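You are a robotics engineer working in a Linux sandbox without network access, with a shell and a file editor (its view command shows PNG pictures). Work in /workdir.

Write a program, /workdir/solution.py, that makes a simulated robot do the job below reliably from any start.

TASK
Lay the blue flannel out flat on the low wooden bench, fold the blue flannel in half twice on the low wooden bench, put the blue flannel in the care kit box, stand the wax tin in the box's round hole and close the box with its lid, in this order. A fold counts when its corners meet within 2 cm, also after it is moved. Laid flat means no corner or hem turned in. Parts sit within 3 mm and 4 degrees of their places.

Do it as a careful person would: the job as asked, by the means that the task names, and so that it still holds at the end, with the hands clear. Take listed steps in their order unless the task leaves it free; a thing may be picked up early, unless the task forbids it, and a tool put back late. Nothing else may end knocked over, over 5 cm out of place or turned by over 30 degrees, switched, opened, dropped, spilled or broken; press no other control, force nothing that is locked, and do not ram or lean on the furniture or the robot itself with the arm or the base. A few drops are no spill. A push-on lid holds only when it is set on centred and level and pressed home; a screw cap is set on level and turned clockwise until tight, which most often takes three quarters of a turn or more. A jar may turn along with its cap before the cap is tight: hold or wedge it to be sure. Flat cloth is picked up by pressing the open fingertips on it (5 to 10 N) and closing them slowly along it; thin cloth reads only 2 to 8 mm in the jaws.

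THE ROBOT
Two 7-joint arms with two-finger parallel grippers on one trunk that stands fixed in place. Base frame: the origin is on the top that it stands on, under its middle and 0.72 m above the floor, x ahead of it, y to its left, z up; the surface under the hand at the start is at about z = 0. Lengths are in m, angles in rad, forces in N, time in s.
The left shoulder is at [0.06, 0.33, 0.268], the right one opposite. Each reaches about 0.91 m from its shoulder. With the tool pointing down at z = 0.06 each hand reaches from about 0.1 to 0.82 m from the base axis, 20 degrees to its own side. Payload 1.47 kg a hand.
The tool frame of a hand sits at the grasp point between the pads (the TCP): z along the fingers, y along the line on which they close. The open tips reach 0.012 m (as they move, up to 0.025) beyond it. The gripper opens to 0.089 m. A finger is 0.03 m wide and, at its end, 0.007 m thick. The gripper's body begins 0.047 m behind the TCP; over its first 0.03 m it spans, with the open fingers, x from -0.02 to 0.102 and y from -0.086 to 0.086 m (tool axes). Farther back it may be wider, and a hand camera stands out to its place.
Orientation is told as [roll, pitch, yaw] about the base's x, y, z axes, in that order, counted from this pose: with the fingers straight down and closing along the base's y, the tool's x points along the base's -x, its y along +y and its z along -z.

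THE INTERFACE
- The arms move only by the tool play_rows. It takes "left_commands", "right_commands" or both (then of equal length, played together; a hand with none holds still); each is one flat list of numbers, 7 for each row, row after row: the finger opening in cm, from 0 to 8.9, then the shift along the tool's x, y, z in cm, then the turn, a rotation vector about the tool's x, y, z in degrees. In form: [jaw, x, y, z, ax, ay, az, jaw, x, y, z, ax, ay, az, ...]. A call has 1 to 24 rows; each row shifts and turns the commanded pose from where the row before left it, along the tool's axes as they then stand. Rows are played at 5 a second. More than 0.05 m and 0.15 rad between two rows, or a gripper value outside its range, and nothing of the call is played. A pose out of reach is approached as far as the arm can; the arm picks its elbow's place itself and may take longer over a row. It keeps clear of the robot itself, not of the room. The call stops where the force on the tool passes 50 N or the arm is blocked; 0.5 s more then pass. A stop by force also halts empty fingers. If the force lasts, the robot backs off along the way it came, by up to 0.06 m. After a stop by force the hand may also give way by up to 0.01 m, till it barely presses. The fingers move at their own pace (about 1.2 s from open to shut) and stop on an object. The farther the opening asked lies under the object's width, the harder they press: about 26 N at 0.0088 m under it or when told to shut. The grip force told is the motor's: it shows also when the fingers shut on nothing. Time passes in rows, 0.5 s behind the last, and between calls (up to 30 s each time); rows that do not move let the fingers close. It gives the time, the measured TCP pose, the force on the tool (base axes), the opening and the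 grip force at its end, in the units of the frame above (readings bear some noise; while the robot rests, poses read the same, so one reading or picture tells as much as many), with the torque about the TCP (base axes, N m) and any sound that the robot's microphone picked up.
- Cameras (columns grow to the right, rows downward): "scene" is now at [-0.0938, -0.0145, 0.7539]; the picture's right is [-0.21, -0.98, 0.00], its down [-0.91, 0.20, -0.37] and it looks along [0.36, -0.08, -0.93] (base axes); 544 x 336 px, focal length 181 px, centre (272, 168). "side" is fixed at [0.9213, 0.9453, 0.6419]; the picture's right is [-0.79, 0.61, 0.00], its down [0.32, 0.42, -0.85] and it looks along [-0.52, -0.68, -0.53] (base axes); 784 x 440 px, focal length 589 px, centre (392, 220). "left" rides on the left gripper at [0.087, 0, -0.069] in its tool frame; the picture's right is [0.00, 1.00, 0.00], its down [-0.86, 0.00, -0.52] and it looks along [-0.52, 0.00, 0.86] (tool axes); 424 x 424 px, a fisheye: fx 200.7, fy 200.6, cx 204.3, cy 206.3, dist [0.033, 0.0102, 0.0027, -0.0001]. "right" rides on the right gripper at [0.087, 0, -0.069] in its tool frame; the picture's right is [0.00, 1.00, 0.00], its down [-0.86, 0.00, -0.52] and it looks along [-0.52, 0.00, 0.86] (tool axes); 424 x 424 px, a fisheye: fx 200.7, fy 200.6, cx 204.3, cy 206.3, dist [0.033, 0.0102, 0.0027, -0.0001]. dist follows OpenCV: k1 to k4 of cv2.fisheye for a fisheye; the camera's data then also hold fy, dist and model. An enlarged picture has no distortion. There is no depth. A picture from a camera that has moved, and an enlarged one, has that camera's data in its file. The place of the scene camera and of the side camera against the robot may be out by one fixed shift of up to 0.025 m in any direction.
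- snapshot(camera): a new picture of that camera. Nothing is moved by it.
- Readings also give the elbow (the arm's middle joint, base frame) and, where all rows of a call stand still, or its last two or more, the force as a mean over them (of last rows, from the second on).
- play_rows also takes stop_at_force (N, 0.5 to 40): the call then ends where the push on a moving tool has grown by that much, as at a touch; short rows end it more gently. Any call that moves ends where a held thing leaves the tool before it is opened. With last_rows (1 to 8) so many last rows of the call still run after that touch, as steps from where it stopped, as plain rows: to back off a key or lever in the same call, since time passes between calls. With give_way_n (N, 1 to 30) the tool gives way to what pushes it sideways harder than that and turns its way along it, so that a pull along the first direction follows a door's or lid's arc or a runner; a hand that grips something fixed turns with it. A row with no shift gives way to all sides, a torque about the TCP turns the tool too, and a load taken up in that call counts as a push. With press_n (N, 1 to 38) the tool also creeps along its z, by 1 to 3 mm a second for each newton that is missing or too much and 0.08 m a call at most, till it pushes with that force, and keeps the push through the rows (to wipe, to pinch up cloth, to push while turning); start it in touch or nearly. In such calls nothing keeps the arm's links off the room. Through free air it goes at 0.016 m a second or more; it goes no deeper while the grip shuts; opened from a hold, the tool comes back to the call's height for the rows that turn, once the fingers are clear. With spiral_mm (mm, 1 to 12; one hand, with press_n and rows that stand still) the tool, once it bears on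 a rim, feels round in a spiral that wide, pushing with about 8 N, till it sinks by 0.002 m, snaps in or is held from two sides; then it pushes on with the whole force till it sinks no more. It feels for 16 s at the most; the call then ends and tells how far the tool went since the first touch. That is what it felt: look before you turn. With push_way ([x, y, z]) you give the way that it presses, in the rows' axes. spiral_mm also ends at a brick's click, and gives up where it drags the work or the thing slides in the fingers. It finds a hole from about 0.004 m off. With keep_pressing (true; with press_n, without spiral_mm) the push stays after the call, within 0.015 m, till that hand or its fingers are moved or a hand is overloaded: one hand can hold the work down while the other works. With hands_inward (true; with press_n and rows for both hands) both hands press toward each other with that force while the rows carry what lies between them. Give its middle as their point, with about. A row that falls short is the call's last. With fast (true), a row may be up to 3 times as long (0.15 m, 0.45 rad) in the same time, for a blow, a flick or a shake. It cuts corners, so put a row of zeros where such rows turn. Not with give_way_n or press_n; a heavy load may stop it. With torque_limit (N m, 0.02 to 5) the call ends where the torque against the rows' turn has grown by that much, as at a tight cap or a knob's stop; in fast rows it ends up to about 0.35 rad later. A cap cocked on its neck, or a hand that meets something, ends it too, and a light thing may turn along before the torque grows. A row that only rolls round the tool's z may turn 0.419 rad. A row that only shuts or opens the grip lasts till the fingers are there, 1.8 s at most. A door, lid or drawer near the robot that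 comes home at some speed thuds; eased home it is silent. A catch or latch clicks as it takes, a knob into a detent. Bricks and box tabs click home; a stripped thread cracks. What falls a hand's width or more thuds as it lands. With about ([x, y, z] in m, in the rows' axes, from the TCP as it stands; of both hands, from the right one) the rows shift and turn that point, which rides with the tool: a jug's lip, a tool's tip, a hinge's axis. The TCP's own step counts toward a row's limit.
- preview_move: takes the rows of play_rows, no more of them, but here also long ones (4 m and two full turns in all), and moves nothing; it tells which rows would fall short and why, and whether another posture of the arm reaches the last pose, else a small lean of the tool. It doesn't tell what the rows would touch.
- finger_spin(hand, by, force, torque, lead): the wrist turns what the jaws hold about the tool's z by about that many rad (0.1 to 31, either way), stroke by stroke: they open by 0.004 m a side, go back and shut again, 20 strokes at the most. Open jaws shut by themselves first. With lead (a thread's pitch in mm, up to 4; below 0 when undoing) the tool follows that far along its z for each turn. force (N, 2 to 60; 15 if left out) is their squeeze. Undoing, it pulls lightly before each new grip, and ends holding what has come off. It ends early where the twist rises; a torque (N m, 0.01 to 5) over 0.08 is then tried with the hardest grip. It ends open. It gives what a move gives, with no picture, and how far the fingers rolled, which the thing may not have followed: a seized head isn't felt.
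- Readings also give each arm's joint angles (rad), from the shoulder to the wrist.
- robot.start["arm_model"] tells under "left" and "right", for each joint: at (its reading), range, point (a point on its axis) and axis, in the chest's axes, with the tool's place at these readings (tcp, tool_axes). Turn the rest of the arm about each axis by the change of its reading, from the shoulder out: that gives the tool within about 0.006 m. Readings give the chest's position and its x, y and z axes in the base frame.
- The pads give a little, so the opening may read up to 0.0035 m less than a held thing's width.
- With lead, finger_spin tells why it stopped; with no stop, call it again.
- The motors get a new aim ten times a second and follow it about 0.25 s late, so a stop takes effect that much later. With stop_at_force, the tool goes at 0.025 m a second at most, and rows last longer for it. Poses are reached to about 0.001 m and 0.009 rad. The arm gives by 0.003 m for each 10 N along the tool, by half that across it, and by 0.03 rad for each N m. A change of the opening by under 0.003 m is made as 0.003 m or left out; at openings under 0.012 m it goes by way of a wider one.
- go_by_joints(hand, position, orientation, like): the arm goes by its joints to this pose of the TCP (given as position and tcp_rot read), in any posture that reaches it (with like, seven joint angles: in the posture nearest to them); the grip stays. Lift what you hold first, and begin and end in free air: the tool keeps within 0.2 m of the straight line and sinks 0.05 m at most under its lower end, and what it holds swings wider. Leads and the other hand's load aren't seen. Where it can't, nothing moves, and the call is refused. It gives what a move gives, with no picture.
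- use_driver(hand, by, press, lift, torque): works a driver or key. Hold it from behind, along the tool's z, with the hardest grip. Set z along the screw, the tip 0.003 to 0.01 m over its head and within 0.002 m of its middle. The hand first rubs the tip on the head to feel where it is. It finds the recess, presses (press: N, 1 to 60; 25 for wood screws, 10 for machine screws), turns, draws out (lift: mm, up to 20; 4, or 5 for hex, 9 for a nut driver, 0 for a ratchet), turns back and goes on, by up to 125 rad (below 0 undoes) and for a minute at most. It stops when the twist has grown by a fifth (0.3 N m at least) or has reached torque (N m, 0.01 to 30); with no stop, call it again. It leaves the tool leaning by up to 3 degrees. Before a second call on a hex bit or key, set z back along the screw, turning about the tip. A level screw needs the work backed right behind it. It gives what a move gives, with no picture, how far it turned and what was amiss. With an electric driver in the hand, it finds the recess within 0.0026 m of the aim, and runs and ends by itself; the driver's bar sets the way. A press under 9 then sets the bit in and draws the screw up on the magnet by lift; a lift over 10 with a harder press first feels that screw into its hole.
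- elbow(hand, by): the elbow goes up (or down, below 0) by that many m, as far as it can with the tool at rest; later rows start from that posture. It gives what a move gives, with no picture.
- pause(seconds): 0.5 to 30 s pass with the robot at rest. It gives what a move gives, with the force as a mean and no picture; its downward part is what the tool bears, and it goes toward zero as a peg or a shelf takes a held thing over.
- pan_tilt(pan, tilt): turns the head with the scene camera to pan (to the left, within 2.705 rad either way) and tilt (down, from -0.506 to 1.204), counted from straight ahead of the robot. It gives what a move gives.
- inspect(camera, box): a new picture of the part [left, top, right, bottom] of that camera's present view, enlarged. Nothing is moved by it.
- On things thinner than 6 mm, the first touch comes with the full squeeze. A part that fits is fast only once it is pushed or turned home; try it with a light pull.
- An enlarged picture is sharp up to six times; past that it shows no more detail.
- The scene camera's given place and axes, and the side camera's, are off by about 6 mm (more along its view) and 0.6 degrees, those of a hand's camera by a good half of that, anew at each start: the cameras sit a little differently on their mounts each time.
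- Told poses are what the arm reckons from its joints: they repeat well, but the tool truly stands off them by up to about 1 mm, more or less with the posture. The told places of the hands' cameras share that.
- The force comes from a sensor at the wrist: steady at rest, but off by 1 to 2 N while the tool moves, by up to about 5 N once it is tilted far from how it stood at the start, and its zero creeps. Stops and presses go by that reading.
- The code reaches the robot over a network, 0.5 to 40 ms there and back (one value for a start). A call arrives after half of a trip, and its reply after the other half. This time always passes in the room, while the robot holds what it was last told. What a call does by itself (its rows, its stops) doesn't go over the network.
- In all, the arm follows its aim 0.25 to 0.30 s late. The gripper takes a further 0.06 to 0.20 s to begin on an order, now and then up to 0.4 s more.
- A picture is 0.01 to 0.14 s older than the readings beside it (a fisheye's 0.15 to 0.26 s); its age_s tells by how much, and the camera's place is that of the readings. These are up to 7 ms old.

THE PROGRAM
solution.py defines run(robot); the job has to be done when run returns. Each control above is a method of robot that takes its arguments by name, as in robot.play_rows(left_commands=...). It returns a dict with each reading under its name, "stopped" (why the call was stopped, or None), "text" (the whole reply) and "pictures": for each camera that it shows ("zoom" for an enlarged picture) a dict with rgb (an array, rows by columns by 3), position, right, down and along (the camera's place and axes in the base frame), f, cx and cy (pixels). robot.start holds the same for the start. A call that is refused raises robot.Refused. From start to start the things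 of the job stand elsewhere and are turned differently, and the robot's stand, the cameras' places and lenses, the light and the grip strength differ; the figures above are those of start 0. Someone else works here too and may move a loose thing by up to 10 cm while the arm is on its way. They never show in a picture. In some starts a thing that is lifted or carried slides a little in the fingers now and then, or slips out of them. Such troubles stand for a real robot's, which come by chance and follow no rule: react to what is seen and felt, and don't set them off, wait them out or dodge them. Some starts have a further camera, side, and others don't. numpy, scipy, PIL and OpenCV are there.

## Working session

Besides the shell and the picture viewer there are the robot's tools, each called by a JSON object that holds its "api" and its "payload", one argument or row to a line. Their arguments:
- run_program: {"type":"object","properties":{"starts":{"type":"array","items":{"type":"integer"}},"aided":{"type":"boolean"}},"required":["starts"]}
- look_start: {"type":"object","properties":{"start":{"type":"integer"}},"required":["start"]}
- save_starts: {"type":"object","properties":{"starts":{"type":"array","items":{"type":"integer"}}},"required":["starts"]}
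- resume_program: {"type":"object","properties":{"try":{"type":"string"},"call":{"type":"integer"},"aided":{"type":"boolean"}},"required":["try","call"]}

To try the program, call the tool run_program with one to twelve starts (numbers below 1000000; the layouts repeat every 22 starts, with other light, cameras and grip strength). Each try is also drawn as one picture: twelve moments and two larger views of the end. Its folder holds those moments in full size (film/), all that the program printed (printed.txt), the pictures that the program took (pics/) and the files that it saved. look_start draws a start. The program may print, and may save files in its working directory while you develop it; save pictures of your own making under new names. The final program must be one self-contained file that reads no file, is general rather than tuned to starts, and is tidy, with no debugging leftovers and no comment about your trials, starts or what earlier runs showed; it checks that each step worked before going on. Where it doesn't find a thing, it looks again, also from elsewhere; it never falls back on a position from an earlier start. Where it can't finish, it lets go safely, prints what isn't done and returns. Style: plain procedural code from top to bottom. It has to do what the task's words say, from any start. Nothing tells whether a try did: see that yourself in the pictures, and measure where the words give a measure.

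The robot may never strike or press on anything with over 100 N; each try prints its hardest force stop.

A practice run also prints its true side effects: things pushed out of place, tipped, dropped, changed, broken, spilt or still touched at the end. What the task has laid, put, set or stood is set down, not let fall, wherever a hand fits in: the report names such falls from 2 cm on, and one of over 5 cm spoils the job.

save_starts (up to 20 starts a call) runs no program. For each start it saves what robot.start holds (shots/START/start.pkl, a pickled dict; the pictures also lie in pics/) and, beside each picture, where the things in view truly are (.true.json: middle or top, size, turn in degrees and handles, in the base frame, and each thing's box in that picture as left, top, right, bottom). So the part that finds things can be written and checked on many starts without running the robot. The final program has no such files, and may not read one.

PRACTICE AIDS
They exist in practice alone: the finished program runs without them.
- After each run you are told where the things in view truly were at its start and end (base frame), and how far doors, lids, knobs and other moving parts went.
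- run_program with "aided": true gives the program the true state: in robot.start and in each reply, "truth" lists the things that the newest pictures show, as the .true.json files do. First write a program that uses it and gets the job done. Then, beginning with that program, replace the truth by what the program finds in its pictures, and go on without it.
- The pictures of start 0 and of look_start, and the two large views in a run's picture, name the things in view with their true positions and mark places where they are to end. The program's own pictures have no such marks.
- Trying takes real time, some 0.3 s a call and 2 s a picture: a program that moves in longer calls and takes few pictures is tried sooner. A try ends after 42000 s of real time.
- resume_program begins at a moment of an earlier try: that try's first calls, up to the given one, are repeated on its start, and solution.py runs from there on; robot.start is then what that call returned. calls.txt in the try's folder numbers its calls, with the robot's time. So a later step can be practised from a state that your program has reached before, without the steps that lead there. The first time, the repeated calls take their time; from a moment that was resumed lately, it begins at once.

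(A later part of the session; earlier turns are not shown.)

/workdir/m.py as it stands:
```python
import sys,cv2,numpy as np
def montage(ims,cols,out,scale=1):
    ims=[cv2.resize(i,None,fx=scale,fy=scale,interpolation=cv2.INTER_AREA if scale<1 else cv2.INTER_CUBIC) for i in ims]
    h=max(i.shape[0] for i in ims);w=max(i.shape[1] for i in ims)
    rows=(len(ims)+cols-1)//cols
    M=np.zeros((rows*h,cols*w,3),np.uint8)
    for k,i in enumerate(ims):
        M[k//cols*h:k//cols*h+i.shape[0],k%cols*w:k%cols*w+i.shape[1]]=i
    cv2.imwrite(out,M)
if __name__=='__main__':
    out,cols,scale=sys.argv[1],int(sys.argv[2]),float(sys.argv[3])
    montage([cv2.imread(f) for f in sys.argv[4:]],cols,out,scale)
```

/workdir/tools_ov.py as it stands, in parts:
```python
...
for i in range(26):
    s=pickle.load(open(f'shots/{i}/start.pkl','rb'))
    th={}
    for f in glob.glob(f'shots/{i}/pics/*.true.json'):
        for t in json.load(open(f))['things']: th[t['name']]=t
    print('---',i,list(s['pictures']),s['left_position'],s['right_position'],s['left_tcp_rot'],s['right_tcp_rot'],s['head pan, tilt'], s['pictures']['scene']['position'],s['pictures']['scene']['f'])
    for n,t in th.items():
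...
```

View /workdir/v/a.png

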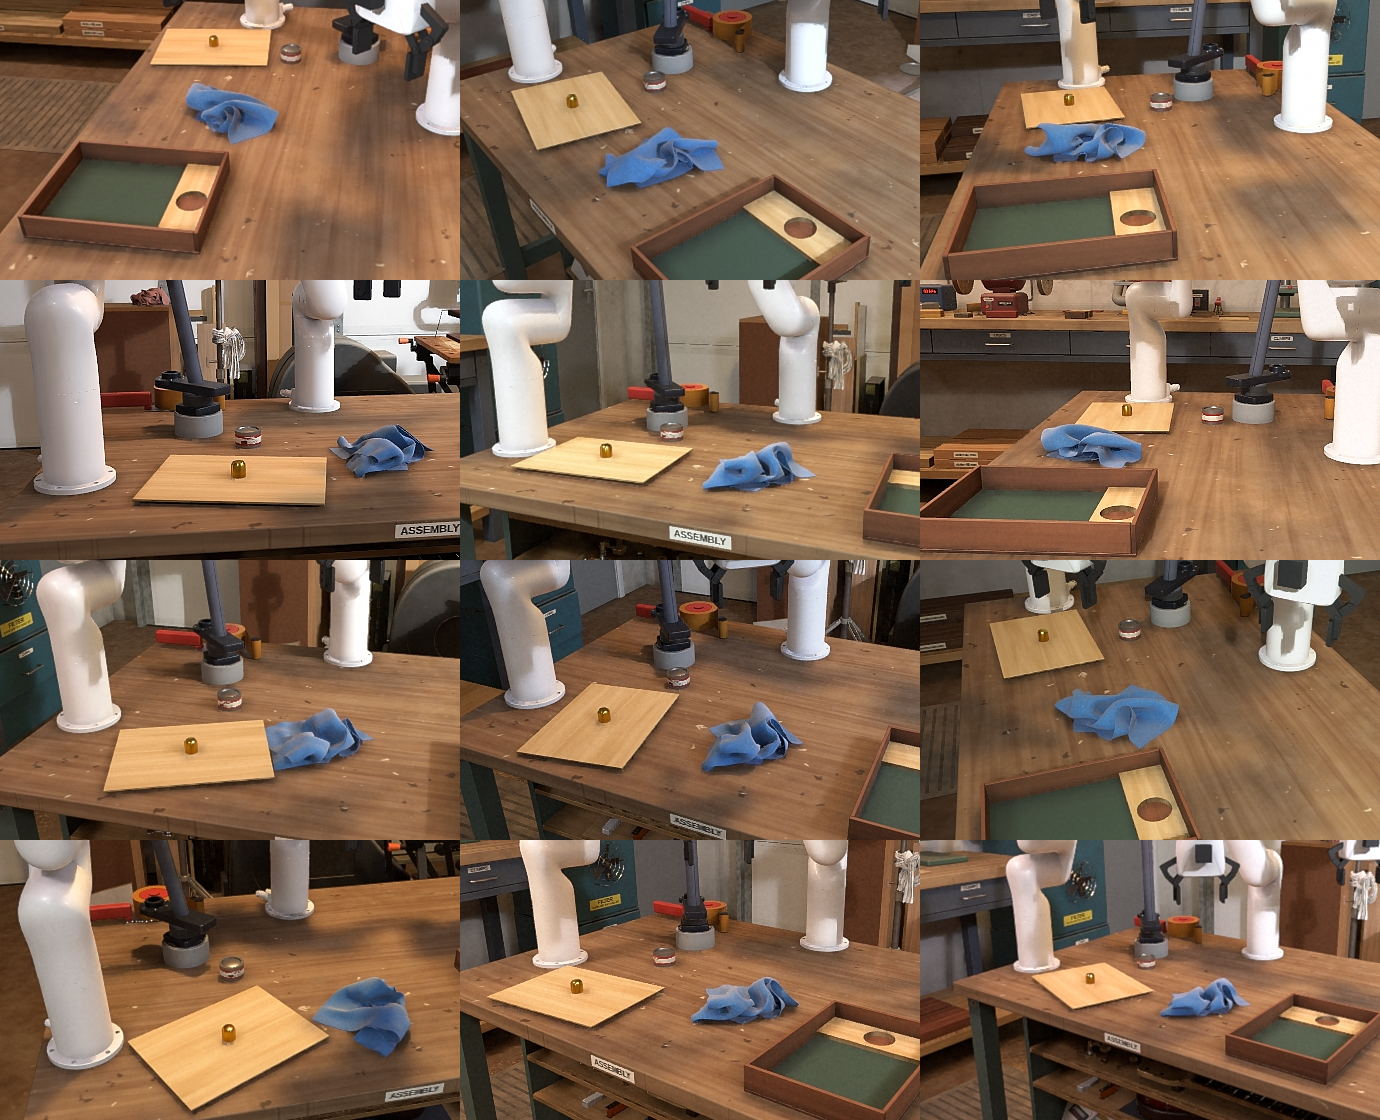

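View /workdir/v/b.png

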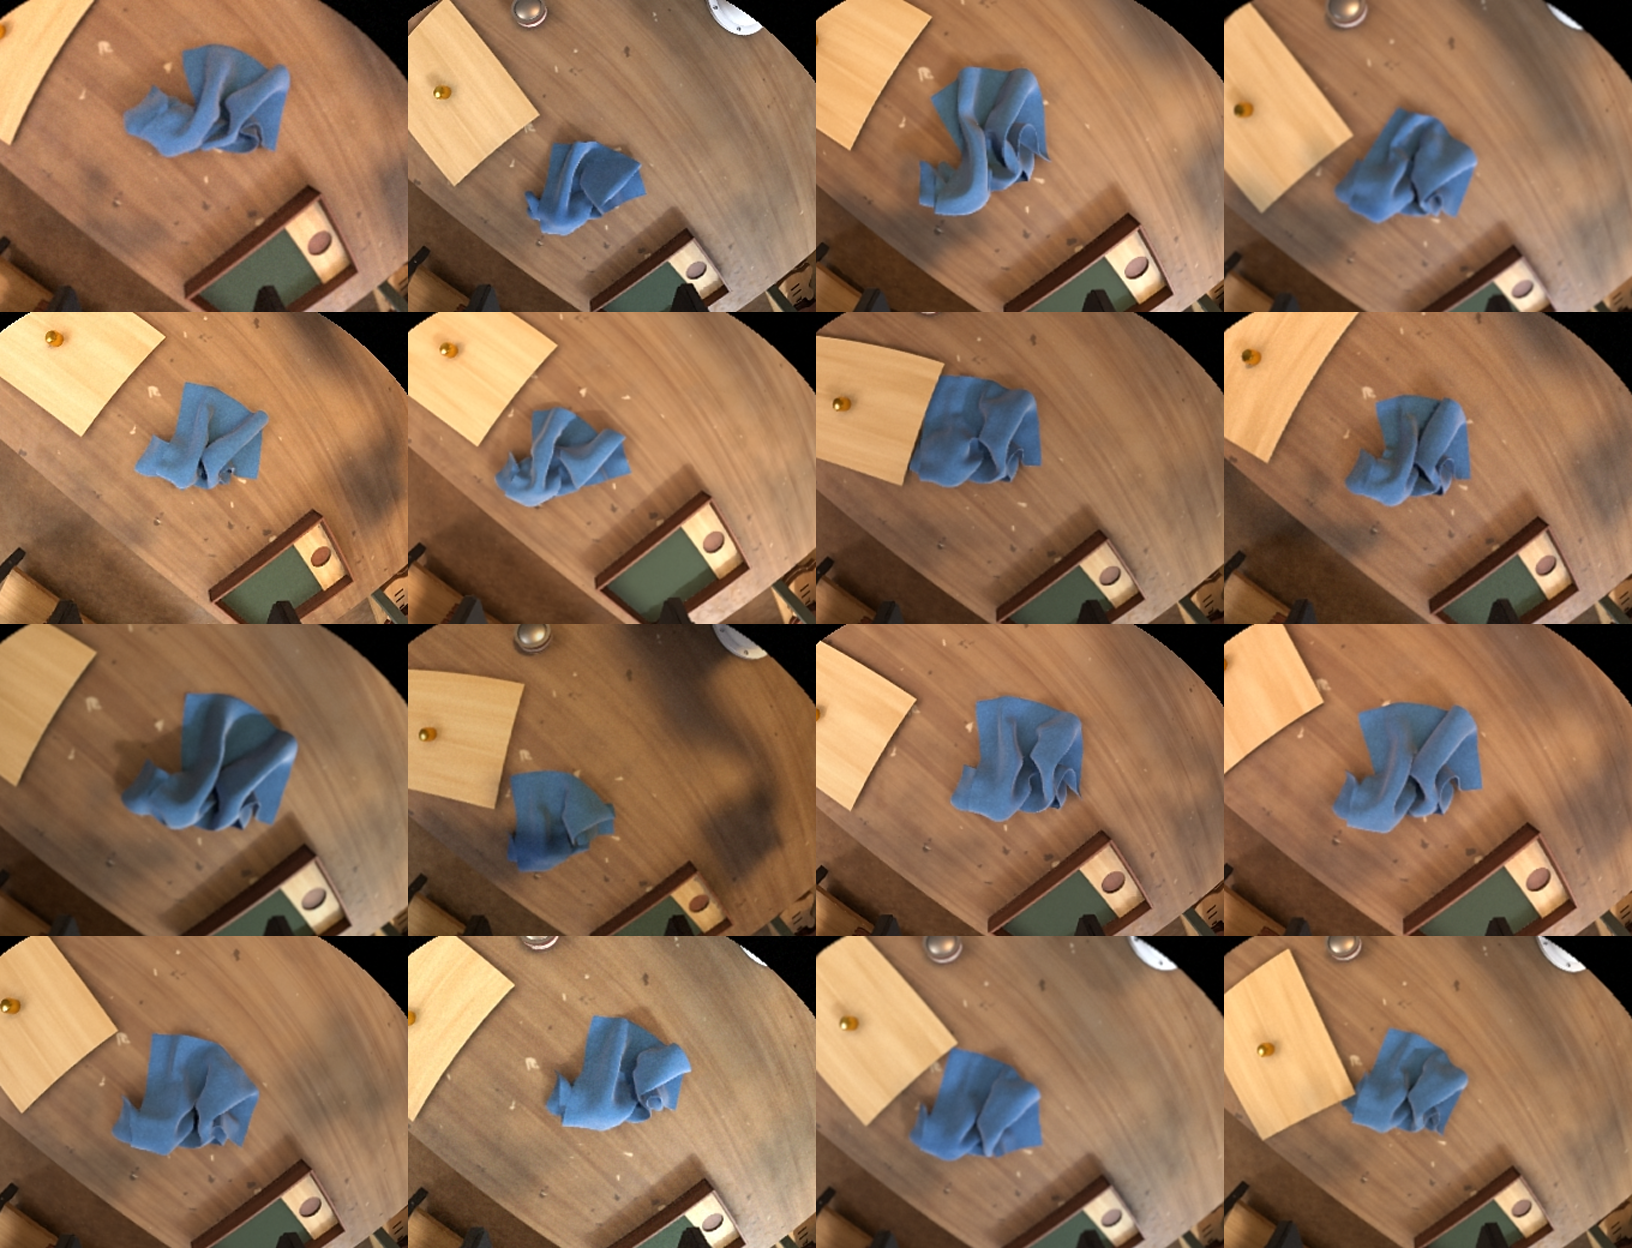

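```bash
cd /workdir; cat > geo.py <<'E'
import numpy as np,cv2,json,pickle,glob
def project(p,P):
    P=np.asarray(P,float); d=P-np.asarray(p['position'])
    x=d@np.asarray(p['right']);y=d@np.asarray(p['down']);z=d@np.asarray(p['along'])
    if p.get('model')=='fisheye':
        r=np.hypot(x,y)+1e-12; t=np.arctan2(r,z); k=p['dist']
        td=t*(1+k[0]*t**2+k[1]*t**4+k[2]*t**6+k[3]*t**8)
        return np.stack([p['cx']+p['f']*td*x/r,p['cy']+p.get('fy',p['f'])*td*y/r],-1)
    z=np.maximum(z,1e-6)
    return np.stack([p['cx']+p['f']*x/z,p['cy']+p['f']*y/z],-1)
def ortho(p,c,half,res=0.001,z=0):
    n=int(2*half/res)
    i,j=np.mgrid[0:n,0:n]
    P=np.stack([c[0]+half-(i+.5)*res,c[1]+half-(j+.5)*res,np.full(i.shape,z)],-1)
    uv=project(p,P).astype(np.float32)
    return cv2.remap(np.ascontiguousarray(p['rgb']),uv[...,0],uv[...,1],cv2.INTER_CUBIC)
def topix(c,half,res,P):
    return (int(round((c[1]+half-P[1])/res-.5)),int(round((c[0]+half-P[0])/res-.5)))
def load(i):
    s=pickle.load(open(f'shots/{i}/start.pkl','rb'));th={}
    for f in glob.glob(f'shots/{i}/pics/*.true.json'):
        for t in json.load(open(f))['things']: th[t['name']]=t
    return s,th
def loadpic(f):
    p=json.load(open(f.replace('.png','.json')))
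    for k in('position','right','down','along'):p[k]=np.array(p[k])
    p['rgb']=cv2.imread(f)[...,::-1].copy()
    return p
E
python3 - <<'E'
from geo import *
from m import montage
ims=[]
for i in range(22):
    s,th=load(i); p=s['pictures']['right']; t=th['blue flannel'];c=t['centre']
    im=ortho(p,c,0.16,0.001,0.005)[...,::-1].copy()
    for k,q in enumerate(t['own_corners']):
        px=topix(c,.16,.001,q);cv2.circle(im,px,3,(0,0,255),1);cv2.putText(im,f'{k}:{q[2]*1000:.0f}',px,0,.4,(0,255,255))
    cv2.putText(im,str(i),(3,15),0,.6,(255,255,255))
    ims.append(im)
montage(ims,6,'v/a.png',0.9)
E
```

```text
(no output)
```

View /workdir/v/a.png

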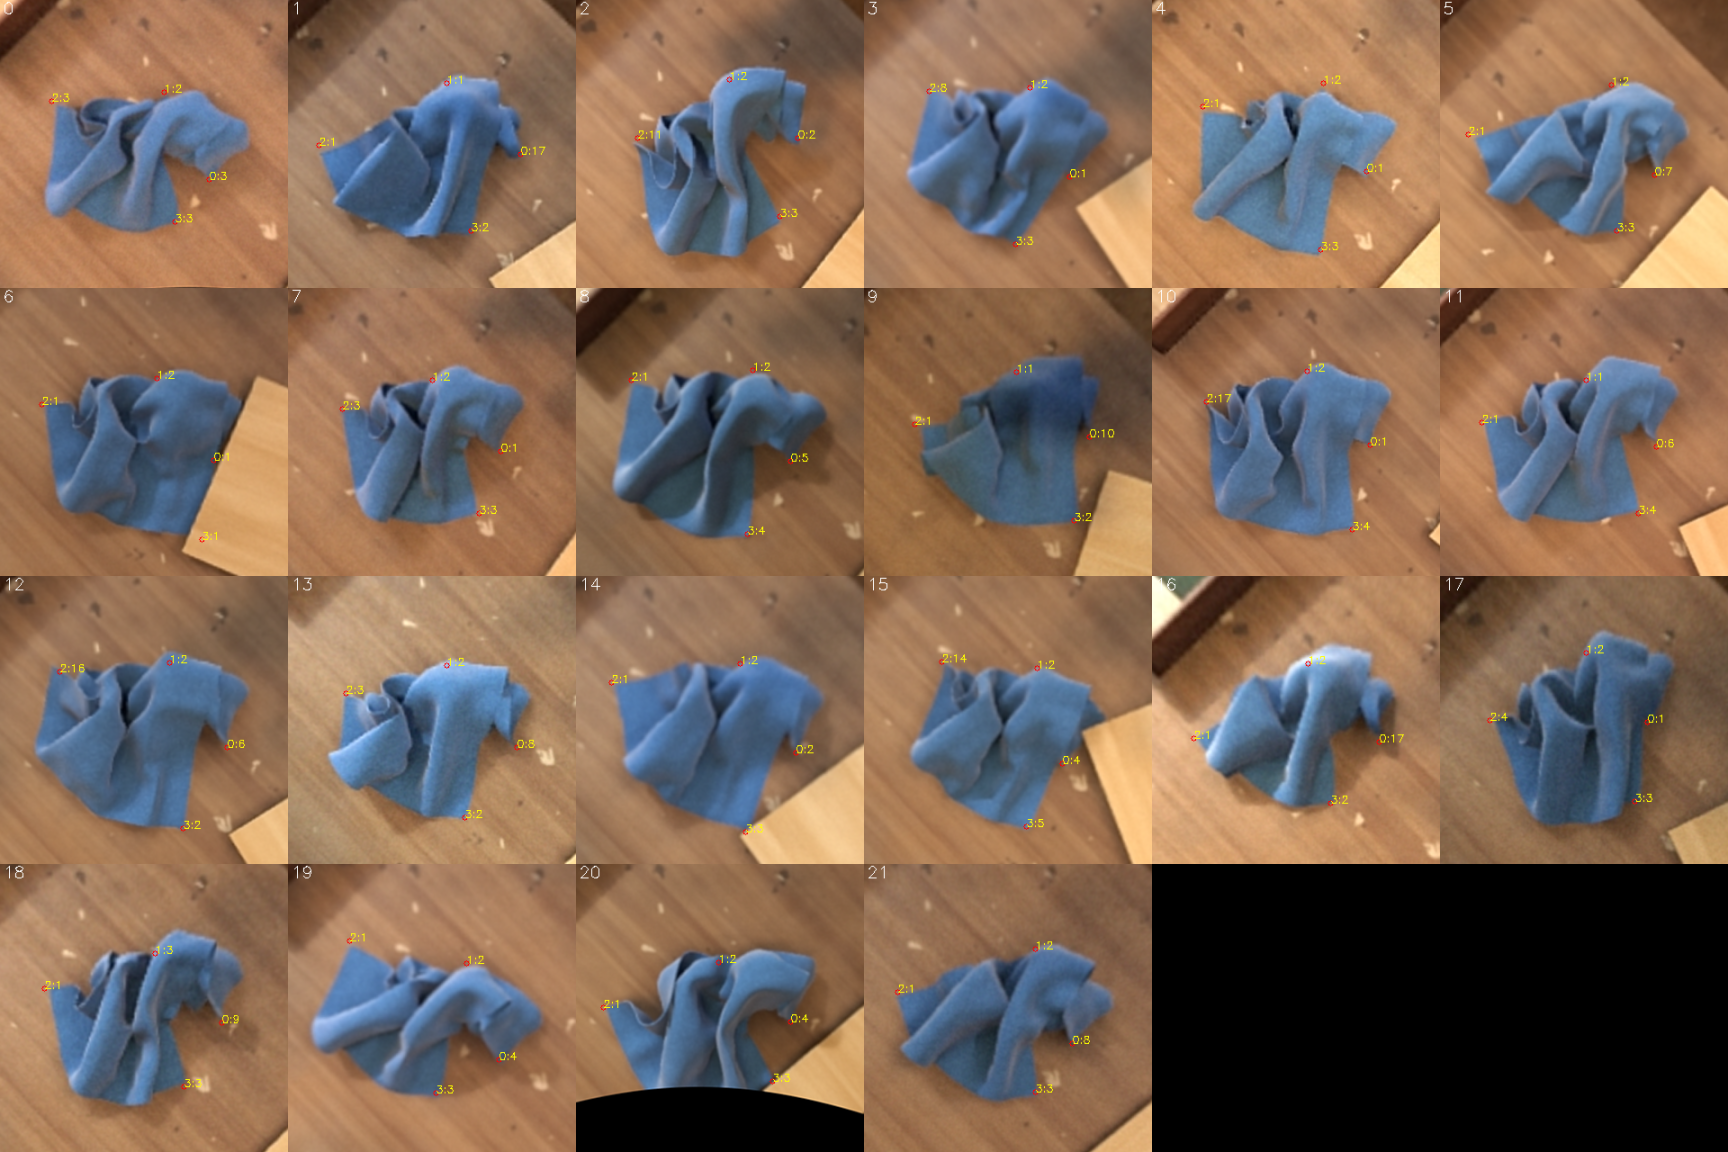

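```bash
mkdir -p /workdir/src; cd /workdir/src; cat > base.py <<'E'
import time
import numpy as np
import cv2
from scipy.spatial.transform import Rotation as Rot

R0 = np.diag([-1.0, 1.0, -1.0])
SHOULDER = {"left": np.array([0.06, 0.33]), "right": np.array([0.06, -0.33])}
S = {}
JAW = {"left": 0.089, "right": 0.089}
RB = [None]

def call(name, **kw):
    r = getattr(RB[0], name)(**kw)
    S.update({k: v for k, v in r.items() if k != "pictures"})
    return r

def pos(h):
    return np.array(S[h + "_position"], float)

def rot(h):
    return Rot.from_euler("xyz", S[h + "_tcp_rot"]).as_matrix() @ R0

def azimuth(h, p):
    d = np.asarray(p)[:2] - SHOULDER[h]
    return np.arctan2(d[1], d[0])

def unwrap_yaw(h, p, yaw):
    mid = azimuth(h, p) - np.pi
    return mid + (yaw - mid + np.pi) % (2 * np.pi) - np.pi

def make_rot(yaw, lean=(0, 0)):
    return Rot.from_rotvec([lean[0], lean[1], 0]).as_matrix() @ Rot.from_euler("z", yaw).as_matrix() @ R0

def state(h):
    R = rot(h)
    z = -R[:, 2]
    ax = np.cross([0, 0, 1.0], z)
    n = np.linalg.norm(ax)
    lean = ax / max(n, 1e-9) * np.arctan2(n, z[2])
    M = Rot.from_rotvec(-lean).as_matrix() @ R @ R0
    yaw = np.arctan2(M[1, 0], M[0, 0])
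    q7 = S[h + "_joint angles"][6]
    guess = azimuth(h, pos(h)) - np.pi + (q7 if h == "left" else -q7)
    yaw = guess + (yaw - guess + np.pi) % (2 * np.pi) - np.pi
    return np.r_[pos(h), yaw, lean[:2], JAW[h]]

def way(h, p=None, yaw=None, lean=None, jaw=None, base=None):
    w = state(h) if base is None else np.array(base)
    if p is not None: w[:3] = p
    if yaw is not None: w[3] = yaw
    if lean is not None: w[4:6] = lean
    if jaw is not None: w[6] = jaw
    return w

def move(paths, step=0.045, turn=0.14, jaw_step=1.0, hold=0, **kw):
    paths = {h: np.vstack([state(h), np.atleast_2d(w)]) for h, w in paths.items()}
    seq = {h: [] for h in paths}
    for k in range(1, len(next(iter(paths.values())))):
        n = 1
        for w in paths.values():
            d = w[k] - w[k - 1]
            n = max(n, np.linalg.norm(d[:3]) / step, np.linalg.norm(d[3:6]) / turn, abs(d[6]) / jaw_step)
        n = int(np.ceil(n - 1e-6))
        for h, w in paths.items():
            seq[h] += [w[k - 1] + (w[k] - w[k - 1]) * i / n for i in range(1, n + 1)]
    rows = {}
    for h in paths:
        seq[h] += [seq[h][-1]] * hold
        p, R = pos(h), rot(h)
        rows[h] = []
        for w in seq[h]:
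            Rn = make_rot(w[3], w[4:6])
            rows[h].append([float(np.clip(w[6] * 100, 0, 8.9)), *(R.T @ (w[:3] - p) * 100), *np.degrees(Rot.from_matrix(R.T @ Rn).as_rotvec())])
            p, R = w[:3], Rn
    total = len(next(iter(rows.values())))
    for a in range(0, total, 24):
        r = call("play_rows", **{h + "_commands": [float(x) for row in rows[h][a:a + 24] for x in row] for h in rows}, **kw)
        for h in rows:
            JAW[h] = rows[h][min(a + 24, total) - 1][0] / 100
        if r["stopped"]:
            break
    return r

def show(tag, h):
    print(f"{tag:14s} t={S['clock']:.1f} {h} p={S[h+'_position']} r={S[h+'_tcp_rot']} F={S[h+'_wrist_force']} w={S[h+'_grip_width']} g={S[h+'_grasp_force']} q={S[h+'_joint angles']} stop={S['stopped']}")

def truth(name):
    for t in S["truth"]:
        if t["name"] == name:
            return t
E
cat > e1.py <<'E'
def run(robot):
    RB[0] = robot
    S.update(robot.start)
    T = time.time()
    print(S["truth"])
    cl = truth("blue flannel")
    h = "left"
    r = move({h: way(h, [0.35, 0.33, 0.05], yaw=-0.8)})
    print(r["text"], list(r["pictures"]))
    for j in (0.089, 0.06, 0.04, 0.02, 0.0):
        move({h: way(h, [0.35, 0.33, 0.032], jaw=j)}, hold=2); show("above", h)
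        r = move({h: way(h, [0.35, 0.33, 0.0])}, step=0.004, stop_at_force=3); show("touch", h)
        print(time.time() - T)
    print(r["text"])
    move({h: way(h, [0.35, 0.33, 0.1], jaw=0.04)})
    c2, c3 = np.array(cl["own_corners"][2]), np.array(cl["own_corners"][3])
    cen = np.array(cl["centre"])
    move({"right": way("right", [0.3, -0.2, 0.25], yaw=-0.3)})
    r = call("inspect", camera="scene", box=[200, 95, 290, 175]); print({k: (v.shape if k == "rgb" else v) for k, v in r["pictures"]["zoom"].items()})
    move({h: way(h, [0.42, 0.15, 0.2], yaw=-1.5)}); show("look", h)
    r = call("snapshot", camera="left")
    r = call("inspect", camera="left", box=[130, 20, 290, 180]); print({k: (v.shape if k == "rgb" else v) for k, v in r["pictures"]["zoom"].items()})
    print(time.time() - T)
    for h, c in (("left", c2), ("right", c3)):
        d = (cen - c)[:2]; d /= np.linalg.norm(d)
        g = c[:2] + d * 0.02
        yaw = np.arctan2(d[1], d[0])
        yaw = unwrap_yaw(h, g, yaw)
        if yaw - azimuth(h, g) < -3.5: yaw += np.pi
        move({h: [way(h, [*g, 0.12], yaw=yaw, jaw=0.04), way(h, [*g, 0.032], yaw=yaw, jaw=0.04)]}); show("over", h)
        call("snapshot", camera=h)
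        move({h: way(h, [*g, 0.0])}, step=0.004, stop_at_force=3); show("touch", h)
        r = move({h: way(h, jaw=0.0)}, jaw_step=0.005, hold=2, press_n=7); show("pinch", h)
        print(r["text"])
        call("snapshot", camera=h)
        move({h: way(h, [*g, 0.06])}); show("lift", h)
        call("snapshot", camera=h)
        print(time.time() - T)
    m = np.array([0.36, 0.1, 0.36])
    for half in (0.09, 0.11, 0.12, 0.13):
        move({"left": way("left", m + [0, half, 0], yaw=-1.57), "right": way("right", m - [0, half, 0], yaw=-1.57-3.14)}, step=0.03)
        show("up", "left"); show("up", "right")
        call("snapshot", camera="side")
        print(truth("blue flannel"))
    print(time.time() - T)
E
cat base.py e1.py > ../solution.py
```

```text
(no output)
```

{"api": "run_program", "payload": {
  "starts": [4],
  "aided": true
}}

```text
start 4: the program ran to its end; ended at 53 s after 39 calls; force stops 1, the hardest at 54 N; side effects: care flannel is still touched; picture: runs/003_start4/film.png
truly, at the start (base frame, m): blue flannel middle [0.422, 0.048, 0.018], its own corners [[0.391, -0.03, 0.001], [0.489, 0.018, 0.002], [0.463, 0.152, 0.001], [0.304, 0.021, 0.003]], 30% lying open; low wooden bench top [0.297, 0.17, 0.0], turned 45.0 degrees; care kit box inside top [0.711, 0.23, 0.005], turned 45.0 degrees; red wax tin middle [0.112, -0.02, 0.016], turned 52.0 degrees; maple box lid middle [0.215, -0.185, 0.018], turned 138.0 degrees
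truly, at the end (base frame, m): blue flannel middle [0.368, 0.106, 0.238], its own corners [[0.368, 0.107, 0.124], [0.388, 0.234, 0.122], [0.357, 0.245, 0.321], [0.362, -0.048, 0.341]], 14% lying open; low wooden bench top [0.297, 0.17, 0.0], turned 45.0 degrees; care kit box inside top [0.711, 0.23, 0.005], turned 45.0 degrees; red wax tin middle [0.112, -0.02, 0.016], turned 52.0 degrees; maple box lid middle [0.215, -0.185, 0.018], turned 138.0 degrees
4] stop=stopped in row 23 (right hand): the force on the tool passed its limit at 54 N (the readings are from after the stop) (hand on the other arm); the commanded pose is now the measured one
{'name': 'blue flannel', 'centre': [0.366, 0.072, 0.111], 'corners': [[0.411, 0.18, 0.221], [0.294, -0.014, 0.001], [0.366, -0.018, 0.005], [0.456, 0.14, 0.016]], 'top_z': 0.235, 'own_corners': [[0.294, -0.014, 0.001], [0.456, 0.14, 0.016], [0.412, 0.179, 0.206], [0.331, 0.053, 0.217]], 'lies_open': 0.22}
up             t=51.1 left p=[0.3595, 0.2086, 0.3596] r=[-0.068, 0.056, -1.569] F=[0.0, -0.1, -0.1] w=0.0023 g=27.9 q=[-0.19, -0.504, 0.436, 2.07, 0.162, 1.613, 1.763] stop=None
up             t=51.1 right p=[0.3621, -0.0094, 0.3586] r=[-0.108, 0.061, 1.58] F=[0.0, 0.1, 0.0] w=0.002 g=27.9 q=[0.463, -0.162, 0.377, 1.84, -0.061, 1.424, 2.403] stop=None
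{'name': 'blue flannel', 'centre': [0.365, 0.098, 0.233], 'corners': [[0.358, 0.23, 0.338], [0.365, -0.029, 0.339], [0.365, -0.029, 0.339], [0.39, 0.21, 0.131]], 'top_z': 0.352, 'own_corners': [[0.369, 0.097, 0.106], [0.39, 0.21, 0.131], [0.359, 0.229, 0.324], [0.365, -0.029, 0.339]], 'lies_open': 0.12}
up             t=51.9 left p=[0.3601, 0.22, 0.3598] r=[-0.067, 0.054, -1.569] F=[0.2, -1.6, -0.1] w=0.0023 g=28.3 q=[-0.195, -0.513, 0.414, 2.082, 0.155, 1.611, 1.737] stop=None
up             t=51.9 right p=[0.3597, -0.0198, 0.3596] r=[-0.11, 0.058, 1.569] F=[-0.3, 1.4, -0.3] w=0.002 g=27.7 q=[0.457, -0.197, 0.365, 1.871, -0.049, 1.422, 2.391] stop=None
{'name': 'blue flannel', 'centre': [0.365, 0.102, 0.233], 'corners': [[0.358, 0.239, 0.335], [0.362, -0.04, 0.34], [0.362, -0.04, 0.34], [0.36, 0.239, 0.323]], 'top_z': 0.35, 'own_corners': [[0.368, 0.1, 0.113], [0.359, 0.231, 0.117], [0.36, 0.239, 0.323], [0.362, -0.04, 0.34]], 'lies_open': 0.12}
up             t=52.6 left p=[0.3601, 0.2281, 0.3608] r=[-0.067, 0.049, -1.571] F=[0.3, -5.5, 0.1] w=0.0023 g=27.6 q=[-0.199, -0.52, 0.394, 2.087, 0.154, 1.614, 1.714] stop=None
up             t=52.6 right p=[0.3598, -0.028, 0.3607] r=[-0.11, 0.052, 1.573] F=[-0.5, 5.5, -0.4] w=0.002 g=28.1 q=[0.452, -0.222, 0.351, 1.892, -0.04, 1.417, 2.368] stop=None
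{'name': 'blue flannel', 'centre': [0.368, 0.106, 0.238], 'corners': [[0.357, 0.245, 0.321], [0.362, -0.048, 0.341], [0.362, -0.048, 0.341], [0.388, 0.234, 0.122]], 'top_z': 0.353, 'own_corners': [[0.369, 0.108, 0.124], [0.388, 0.234, 0.122], [0.357, 0.245, 0.321], [0.362, -0.048, 0.341]], 'lies_open': 0.14}
467.70572090148926
```

```bash
cd /workdir; ls
```

```text
geo.py
m.py
pics
runs
shots
solution.py
src
start0
tools_ov.py
v
```

```bash
cd /workdir/runs/003_start4; ls . pics film; cut -c1-330 printed.txt | tail -n +2 | head -90; cat calls.txt | cut -c1-150
```

```text
.:
calls.txt
film
film.png
pics
printed.txt
solution.py

film:
00_0s.png
01_6s.png
02_11s.png
03_11s.png
04_17s.png
05_22s.png
06_32s.png
07_41s.png
08_47s.png
09_47s.png
10_53s.png
11_53s.png

pics:
000_left.json
000_left.png
000_right.json
000_right.png
000_scene.json
000_scene.png
000_side.json
000_side.png
017_zoom.json
017_zoom.png
019_left.json
019_left.png
020_zoom.json
020_zoom.png
023_left.json
023_left.png
027_left.json
027_left.png
029_left.json
029_left.png
031_right.json
031_right.png
035_right.json
035_right.png
037_right.json
037_right.png
040_side.json
040_side.png
042_side.json
042_side.png
044_side.json
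044_side.png
047_side.json
047_side.png
clock: 2.5
left_position: [0.3499, 0.3299, 0.0498]
left_tcp_rot: [-0.002, 0.0, -0.801]
left_wrist_force: [0.0, -0.1, -0.1]
left_torque: [0.01, 0.0, 0.0]
left_grip_width: 0.0887
left_grasp_force: 0.1
left_joint angles: [-0.438, -0.241, 0.496, 2.878, 0.246, 0.49, 2.166]
left_elbow: [0.0479, 0.2971, 0.5641]
right_position: [0.463, 0.0044, 0.3501]
right_tcp_rot: [0.0, 0.0, 0.0]
right_wrist_force: [0.0, 0.0, 0.0]
right_torque: [0.0, 0.01, 0.0]
right_grip_width: 0.0887
right_grasp_force: 0.0
right_joint angles: [0.52, 0.168, 0.195, 1.491, -0.033, 1.487, -2.426]
right_elbow: [0.141, -0.272, 0.548]
left joints allow a turn about the tool's z of: [5.585, -1.571]
chest position: [-0.0001, -0.0001, 0.2679]
chest axes: [[1.0, 0.0, 0.0], [0.0, 1.0, 0.0], [0.0, 0.0, 1.0]]
head pan, tilt: [0.438, 1.199] []
above          t=3.7 left p=[0.3503, 0.3299, 0.0323] r=[-0.002, 0.0, -0.801] F=[0.0, 0.0, 0.0] w=0.0887 g=0.0 q=[-0.466, -0.157, 0.515, 2.883, 0.202, 0.403, 2.199] stop=None
touch          t=5.7 left p=[0.3505, 0.3299, 0.0123] r=[0.0, 0.0, -0.801] F=[-0.1, -0.1, 1.1] w=0.0887 g=0.0 q=[-0.51, -0.054, 0.534, 2.885, 0.093, 0.304, 2.278] stop=stopped in row 8 (left hand): the force on the tool changed by as much as was asked; the commanded pose now lies on the row's line, as far along as the tool got
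15.486577987670898
above          t=6.9 left p=[0.35, 0.3298, 0.0317] r=[-0.002, 0.0, -0.801] F=[0.0, 0.1, 0.0] w=0.06 g=0.0 q=[-0.469, -0.155, 0.52, 2.885, 0.201, 0.4, 2.203] stop=None
touch          t=8.3 left p=[0.3501, 0.3299, 0.0212] r=[0.0, 0.0, -0.801] F=[-0.7, -0.3, 1.4] w=0.06 g=0.0 q=[-0.49, -0.101, 0.532, 2.887, 0.154, 0.347, 2.236] stop=stopped in row 5 (left hand): the force on the tool changed by as much as was asked; the commanded pose now lies on the row's line, as far along as the tool got
23.417104482650757
above          t=9.5 left p=[0.3495, 0.3297, 0.0317] r=[0.0, 0.0, -0.801] F=[0.0, -0.1, -0.1] w=0.04 g=0.0 q=[-0.468, -0.159, 0.52, 2.887, 0.202, 0.401, 2.201] stop=None
touch          t=10.8 left p=[0.3496, 0.3299, 0.0241] r=[0.0, 0.0, -0.801] F=[-0.3, -0.1, 1.0] w=0.04 g=0.0 q=[-0.483, -0.119, 0.529, 2.887, 0.169, 0.363, 2.222] stop=stopped in row 4 (left hand): the force on the tool changed by as much as was asked; the commanded pose now lies on the row's line, as far along as the tool got
30.091453552246094
above          t=11.9 left p=[0.3506, 0.3303, 0.0319] r=[0.0, 0.0, -0.801] F=[0.0, -0.2, -0.1] w=0.02 g=0.1 q=[-0.469, -0.155, 0.52, 2.883, 0.199, 0.401, 2.201] stop=None
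touch          t=13.2 left p=[0.3495, 0.3297, 0.0253] r=[0.0, 0.0, -0.801] F=[-0.1, -0.1, 0.1] w=0.02 g=0.1 q=[-0.482, -0.126, 0.527, 2.887, 0.176, 0.368, 2.218] stop=stopped in row 4 (left hand): the force on the tool changed by as much as was asked; the commanded pose now lies on the row's line, as far along as the tool got
37.09043216705322
above          t=14.4 left p=[0.3506, 0.3302, 0.0315] r=[0.0, 0.0, -0.801] F=[-0.1, -0.2, 0.0] w=0.0 g=22.6 q=[-0.471, -0.154, 0.52, 2.883, 0.197, 0.4, 2.203] stop=None
touch          t=15.7 left p=[0.3509, 0.3301, 0.0245] r=[-0.002, 0.0, -0.801] F=[0.0, -0.2, 0.3] w=0.0 g=22.8 q=[-0.485, -0.115, 0.527, 2.883, 0.166, 0.365, 2.224] stop=stopped in row 4 (left hand): the force on the tool changed by as much as was asked; the commanded pose now lies on the row's line, as far along as the tool got
44.31412220001221
clock: 15.7
left_position: [0.3509, 0.3301, 0.0245]
left_tcp_rot: [-0.002, 0.0, -0.801]
left_wrist_force: [0.0, -0.2, 0.3]
left_torque: [0.0, 0.0, 0.0]
left_grip_width: 0.0
left_grasp_force: 22.8
left_joint angles: [-0.485, -0.115, 0.527, 2.883, 0.166, 0.365, 2.224]
left_elbow: [0.082, 0.312, 0.564]
right_position: [0.4629, 0.0044, 0.3501]
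right_tcp_rot: [0.0, 0.0, 0.0]
right_wrist_force: [0.1, 0.1, 0.1]
right_torque: [-0.02, 0.01, 0.0]
right_grip_width: 0.0887
right_grasp_force: 0.0
right_joint angles: [0.52, 0.168, 0.195, 1.492, -0.033, 1.487, -2.426]
right_elbow: [0.141, -0.272, 0.548]
left joints allow a turn about the tool's z of: [5.411, -0.873]
chest position: [-0.0001, -0.0001, 0.2679]
chest axes: [[1.0, 0.0, 0.0], [0.0, 1.0, 0.0], [0.0, 0.0, 1.0]]
head pan, tilt: [0.438, 1.199]
stopped in row 4 (left hand): the force on the tool changed by as much as was asked; the commanded pose now lies on the row's line, as far along as the tool got
{'position': array([-0.0992,  0.0285,  0.7534]), 'right': array([ 0.4249, -0.9053,  0.    ]), 'down': array([-0.8436, -0.3959, -0.3629]), 'along': array([ 0.3285,  0.1542, -0.9318]), 'f': 807.5, 'cx': 385.4, 'cy': 306.6, 'age_s': 0.046, 'rgb': (336, 544, 3)}
look           t=20.5 left p=[0.4201, 0.1496, 0.2002] r=[0.002, 0.005, -1.495] F=[0.0, 0.0, 0.0] w=0.04 g=0.1 q=[-0.206, -0.237, 0.641, 2.323, 0.161, 1.016, 1.981] stop=None
{'position': array([0.4142, 0.2358, 0.2712]), 'right': array([ 9.97e-01,  7.64e-02, -6.00e-04]), 'down': array([ 0.0659, -0.8554,  0.5138]), 'along': array([ 0.0387, -0.5123, -0.8579]), 'f': 347.0, 'cx': 195.7, 'cy': 469.6, 'age_s': 0.19, 'rgb': (424, 424, 3)}
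60.92232632637024
over           t=22.3 left p=[0.4562, 0.1334, 0.0317] r=[-0.003, -0.003, -1.952] F=[-0.3, -0.1, 0.6] w=0.04 g=0.1 q=[-0.115, 0.319, 0.555, 2.34, -0.314, 0.552, 1.876] stop=None
touch          t=23.6 left p=[0.4568, 0.1333, 0.0258] r=[-0.002, -0.003, -1.95] F=[0.2, 0.0, 1.2] w=0.04 g=0.1 q=[-0.103, 0.337, 0.539, 2.339, -0.332, 0.538, 1.892] stop=stopped in row 4 (left hand): the force on the tool changed by as much as was asked; the commanded pose now lies on the row's line, as far along as the tool got
pinch          t=31.9 left p=[0.4569, 0.1326, 0.0267] r=[0.007, 0.002, -1.948] F=[0.1, 0.8, 6.5] w=0.0081 g=11.7 q=[-0.093, 0.33, 0.532, 2.344, -0.339, 0.529, 1.904] stop=None
clock: 31.9
left_position: [0.4569, 0.1326, 0.0267]
left_tcp_rot: [0.007, 0.002, -1.948]
left_wrist_force: [0.1, 0.8, 6.5]
left_mean force: [-0.46, 0.82, 7.05]
left_torque: [0.04, 0.0, -0.01]
left_grip_width: 0.0081
left_grasp_force: 11.7
left_joint angles: [-0.093, 0.33, 0.532, 2.344, -0.339, 0.529, 1.904]
left_elbow: [0.2, 0.3161, 0.53]
right_position: [0.3002, -0.1998, 0.2496]
right_tcp_rot: [0.0, 0.003, -0.3]
right_wrist_force: [0.0, 0.1, 0.3]
right_mean force: [-0.04, 0.01, 0.19]
right_torque: [-0.02, 0.0, 0.0]
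right_grip_width: 0.0887
right_grasp_force: 0.1
right_joint angles: [0.421, -0.717, 0.059, 2.585, 0.044, 1.274, -2.389]
right_elbow: [-0.081, -0.39, 0.5231]
left joints allow a turn about the tool's z of: [5.411, -1.396]
chest position: [-0.0001, -0.0001, 0.2679]
chest axes: [[1.0, 0.0, 0.0001], [0.0, 1.0, 0.0], [-0.0001, 0.0, 1.0]]
head pan, tilt: [0.438, 1.199]
lift           t=33.2 left p=[0.4547, 0.1339, 0.0565] r=[0.0, 0.002, -1.946] F=[0.0, -0.1, 0.0] w=0.0023 g=27.8 q=[-0.131, 0.243, 0.585, 2.346, -0.237, 0.606, 1.831] stop=None
194.71425008773804
1 2.5 s play_rows
2 3.7 s play_rows
3 5.7 s play_rows
4 6.9 s play_rows
5 8.3 s play_rows
6 9.5 s play_rows
7 10.8 s play_rows
8 11.9 s play_rows
9 13.2 s play_rows
10 14.4 s play_rows
11 15.7 s play_rows
12 16.6 s play_rows
13 18.7 s play_rows
14 18.8 s inspect
15 20.5 s play_rows
16 20.5 s snapshot
17 20.5 s inspect
18 22.3 s play_rows
19 22.3 s snapshot
20 23.6 s play_rows
21 31.9 s play_rows
22 31.9 s snapshot
23 33.2 s play_rows
24 33.3 s snapshot
25 35.4 s play_rows
26 35.5 s snapshot
27 36.7 s play_rows
28 41.3 s play_rows
29 41.3 s snapshot
30 42.1 s play_rows
31 42.1 s snapshot
32 47.1 s play_rows
33 47.1 s snapshot
34 51.1 s play_rows
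35 51.1 s snapshot
36 51.9 s play_rows
37 51.9 s snapshot
38 52.6 s play_rows
39 52.6 s snapshot
```

View /workdir/runs/003_start4/film.png

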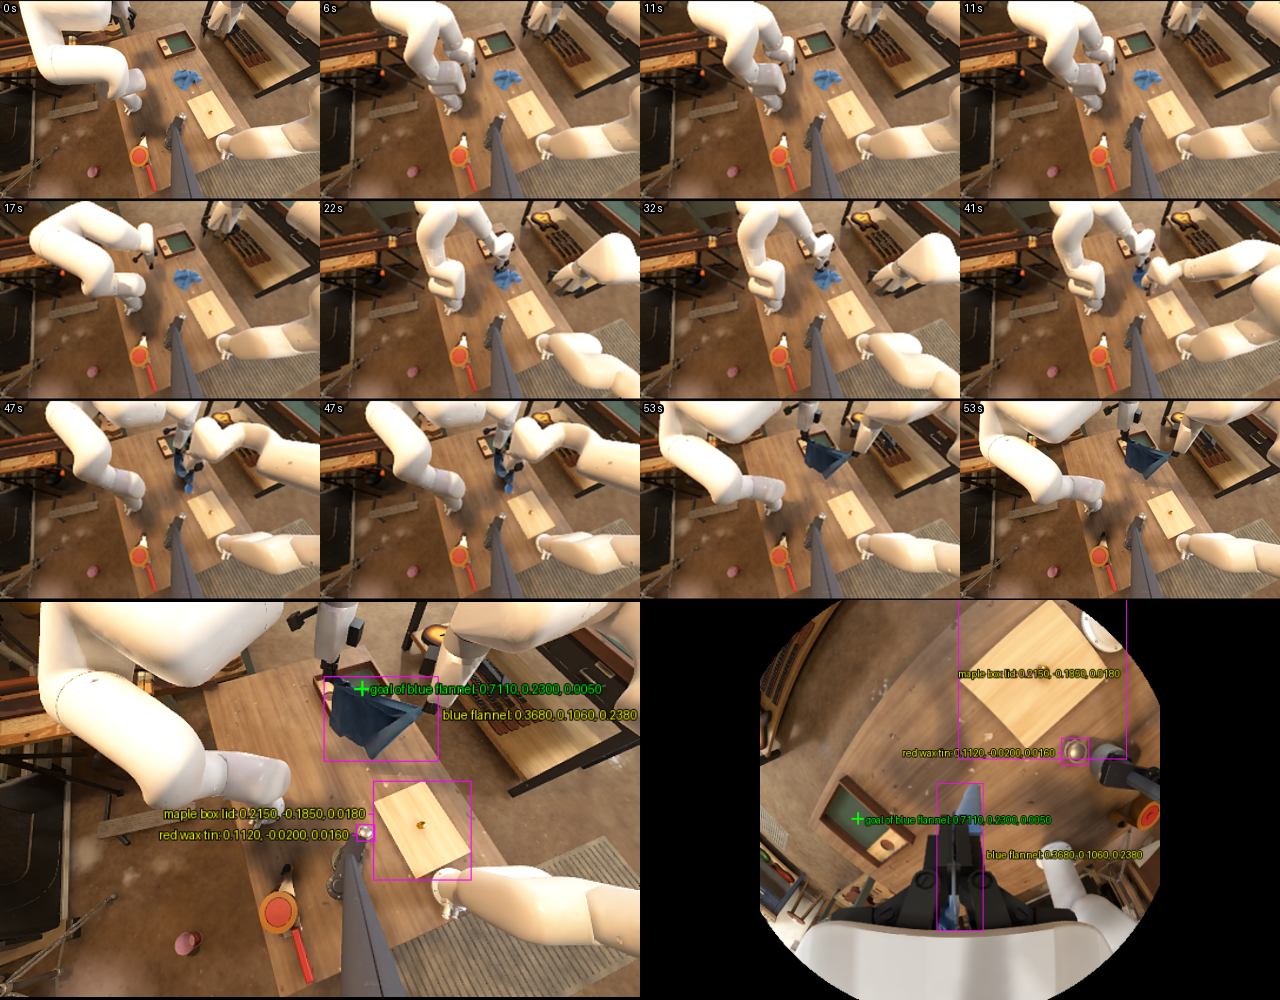

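```bash
cd /workdir/runs/003_start4; cut -c1-420 printed.txt | tail -n +91 | grep -E "^(over|touch|pinch|lift|up|[0-9])"; cd pics; python3 ../../../m.py ../../../v/a.png 4 1 019_left.png 020_zoom.png 023_left.png 027_left.png 029_left.png 031_right.png 035_right.png 037_right.png; python3 ../../../m.py ../../../v/b.png 2 0.9 017_zoom.png 040_side.png 042_side.png 047_side.png; cat 020_zoom.json; ps aux | head -20
```

```text
194.71425008773804
over           t=35.4 right p=[0.3226, 0.0257, 0.032] r=[0.002, 0.005, 0.224] F=[-0.5, -0.3, 0.1] w=0.04 g=0.0 q=[0.651, 0.279, 0.274, 2.347, -0.138, 0.532, -2.334] stop=None
touch          t=36.7 right p=[0.3234, 0.0255, 0.0259] r=[0.003, 0.002, 0.222] F=[0.0, -0.2, 1.0] w=0.0403 g=0.5 q=[0.651, 0.295, 0.269, 2.349, -0.148, 0.511, -2.325] stop=stopped in row 4 (right hand): the force on the tool changed by as much as was asked; the commanded pose now lies on the row's line, as far along as the tool got
pinch          t=41.3 right p=[0.3245, 0.0259, 0.0263] r=[0.007, -0.003, 0.226] F=[0.4, -0.1, 5.7] w=0.002 g=27.8 q=[0.648, 0.295, 0.271, 2.351, -0.154, 0.504, -2.328] stop=None
lift           t=42.1 right p=[0.3224, 0.0249, 0.0564] r=[0.003, 0.001, 0.227] F=[-0.3, 0.2, 0.1] w=0.002 g=27.7 q=[0.625, 0.211, 0.304, 2.349, -0.105, 0.592, -2.36] stop=None
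301.26038217544556
up             t=47.1 left p=[0.4118, 0.1595, 0.2435] r=[-0.068, 0.04, -1.657] F=[-0.1, -0.3, 0.7] w=0.0023 g=27.6 q=[-0.185, -0.255, 0.59, 2.201, 0.129, 1.234, 1.824] stop=stopped in row 23 (right hand): the force on the tool passed its limit at 54 N (the readings are from after the stop) (hand on the other arm); the commanded pose is now the measured one
up             t=47.1 right p=[0.3143, 0.0411, 0.2371] r=[0.112, 0.054, -2.456] F=[-0.9, 0.9, 0.5] w=0.002 g=28.0 q=[0.688, -0.086, 0.33, 2.112, -0.108, 1.098, 0.384] stop=stopped in row 23 (right hand): the force on the tool passed its limit at 54 N (the readings are from after the stop) (hand on the other arm); the commanded pose is now the measured one
up             t=51.1 left p=[0.3595, 0.2086, 0.3596] r=[-0.068, 0.056, -1.569] F=[0.0, -0.1, -0.1] w=0.0023 g=27.9 q=[-0.19, -0.504, 0.436, 2.07, 0.162, 1.613, 1.763] stop=None
up             t=51.1 right p=[0.3621, -0.0094, 0.3586] r=[-0.108, 0.061, 1.58] F=[0.0, 0.1, 0.0] w=0.002 g=27.9 q=[0.463, -0.162, 0.377, 1.84, -0.061, 1.424, 2.403] stop=None
up             t=51.9 left p=[0.3601, 0.22, 0.3598] r=[-0.067, 0.054, -1.569] F=[0.2, -1.6, -0.1] w=0.0023 g=28.3 q=[-0.195, -0.513, 0.414, 2.082, 0.155, 1.611, 1.737] stop=None
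up             t=51.9 right p=[0.3597, -0.0198, 0.3596] r=[-0.11, 0.058, 1.569] F=[-0.3, 1.4, -0.3] w=0.002 g=27.7 q=[0.457, -0.197, 0.365, 1.871, -0.049, 1.422, 2.391] stop=None
up             t=52.6 left p=[0.3601, 0.2281, 0.3608] r=[-0.067, 0.049, -1.571] F=[0.3, -5.5, 0.1] w=0.0023 g=27.6 q=[-0.199, -0.52, 0.394, 2.087, 0.154, 1.614, 1.714] stop=None
up             t=52.6 right p=[0.3598, -0.028, 0.3607] r=[-0.11, 0.052, 1.573] F=[-0.5, 5.5, -0.4] w=0.002 g=28.1 q=[0.452, -0.222, 0.351, 1.892, -0.04, 1.417, 2.368] stop=None
467.70572090148926
{"position": [0.4142, 0.2358, 0.2712], "right": [0.997, 0.0764, -0.0006], "down": [0.0659, -0.8554, 0.5138], "along": [0.0387, -0.5123, -0.8579], "f": 347.0, "cx": 195.7, "cy": 469.6, "age_s": 0.19}USER       PID %CPU %MEM    VSZ   RSS TTY      STAT START   TIME COMMAND
root         1  0.2  0.3  64676 12648 ?        S<Ll 23:13   0:05 /process_api --firecracker-init --addr 0.0.0.0:2024 --max-ws-buffer-size 32768 --block-local-connections --log-vsock-port 5002 --control-vsock-port 5001 --listen-vsock-port 2024 --tcp-readiness-only --auth-required
root         2  0.0  0.0      0     0 ?        S    23:13   0:00 [kthreadd]
root         3  0.0  0.0      0     0 ?        S    23:13   0:00 [pool_workqueue_release]
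root         4  0.0  0.0      0     0 ?        I<   23:13   0:00 [kworker/R-rcu_gp]
root         5  0.0  0.0      0     0 ?        I<   23:13   0:00 [kworker/R-sync_wq]
root         6  0.0  0.0      0     0 ?        I<   23:13   0:00 [kworker/R-kvfree_rcu_reclaim]
root         7  0.0  0.0      0     0 ?        I<   23:13   0:00 [kworker/R-slub_flushwq]
root         8  0.0  0.0      0     0 ?        I<   23:13   0:00 [kworker/R-netns]
root        10  0.0  0.0      0     0 ?        I<   23:13   0:00 [kworker/0:0H-kblockd]
root        11  0.0  0.0      0     0 ?        I    23:13   0:00 [kworker/0:1-cgroup_pidlist_destroy]
root        13  0.0  0.0      0     0 ?        I<   23:13   0:00 [kworker/R-mm_percpu_wq]
root        14  0.0  0.0      0     0 ?        S    23:13   0:00 [ksoftirqd/0]
root        15  0.0  0.0      0     0 ?        I    23:13   0:00 [rcu_preempt]
root        16  0.0  0.0      0     0 ?        S    23:13   0:00 [rcu_exp_par_gp_kthread_worker/0]
root        17  0.0  0.0      0     0 ?        S    23:13   0:00 [rcu_exp_gp_kthread_worker]
root        18  0.0  0.0      0     0 ?        S    23:13   0:00 [migration/0]
root        19  0.0  0.0      0     0 ?        I<   23:13   0:00 [kworker/R-vmap_drain]
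root        20  0.0  0.0      0     0 ?        I<   23:13   0:00 [kworker/R-vmap_drain_helpers]
root        21  0.0  0.0      0     0 ?        S    23:13   0:00 [cpuhp/0]
```

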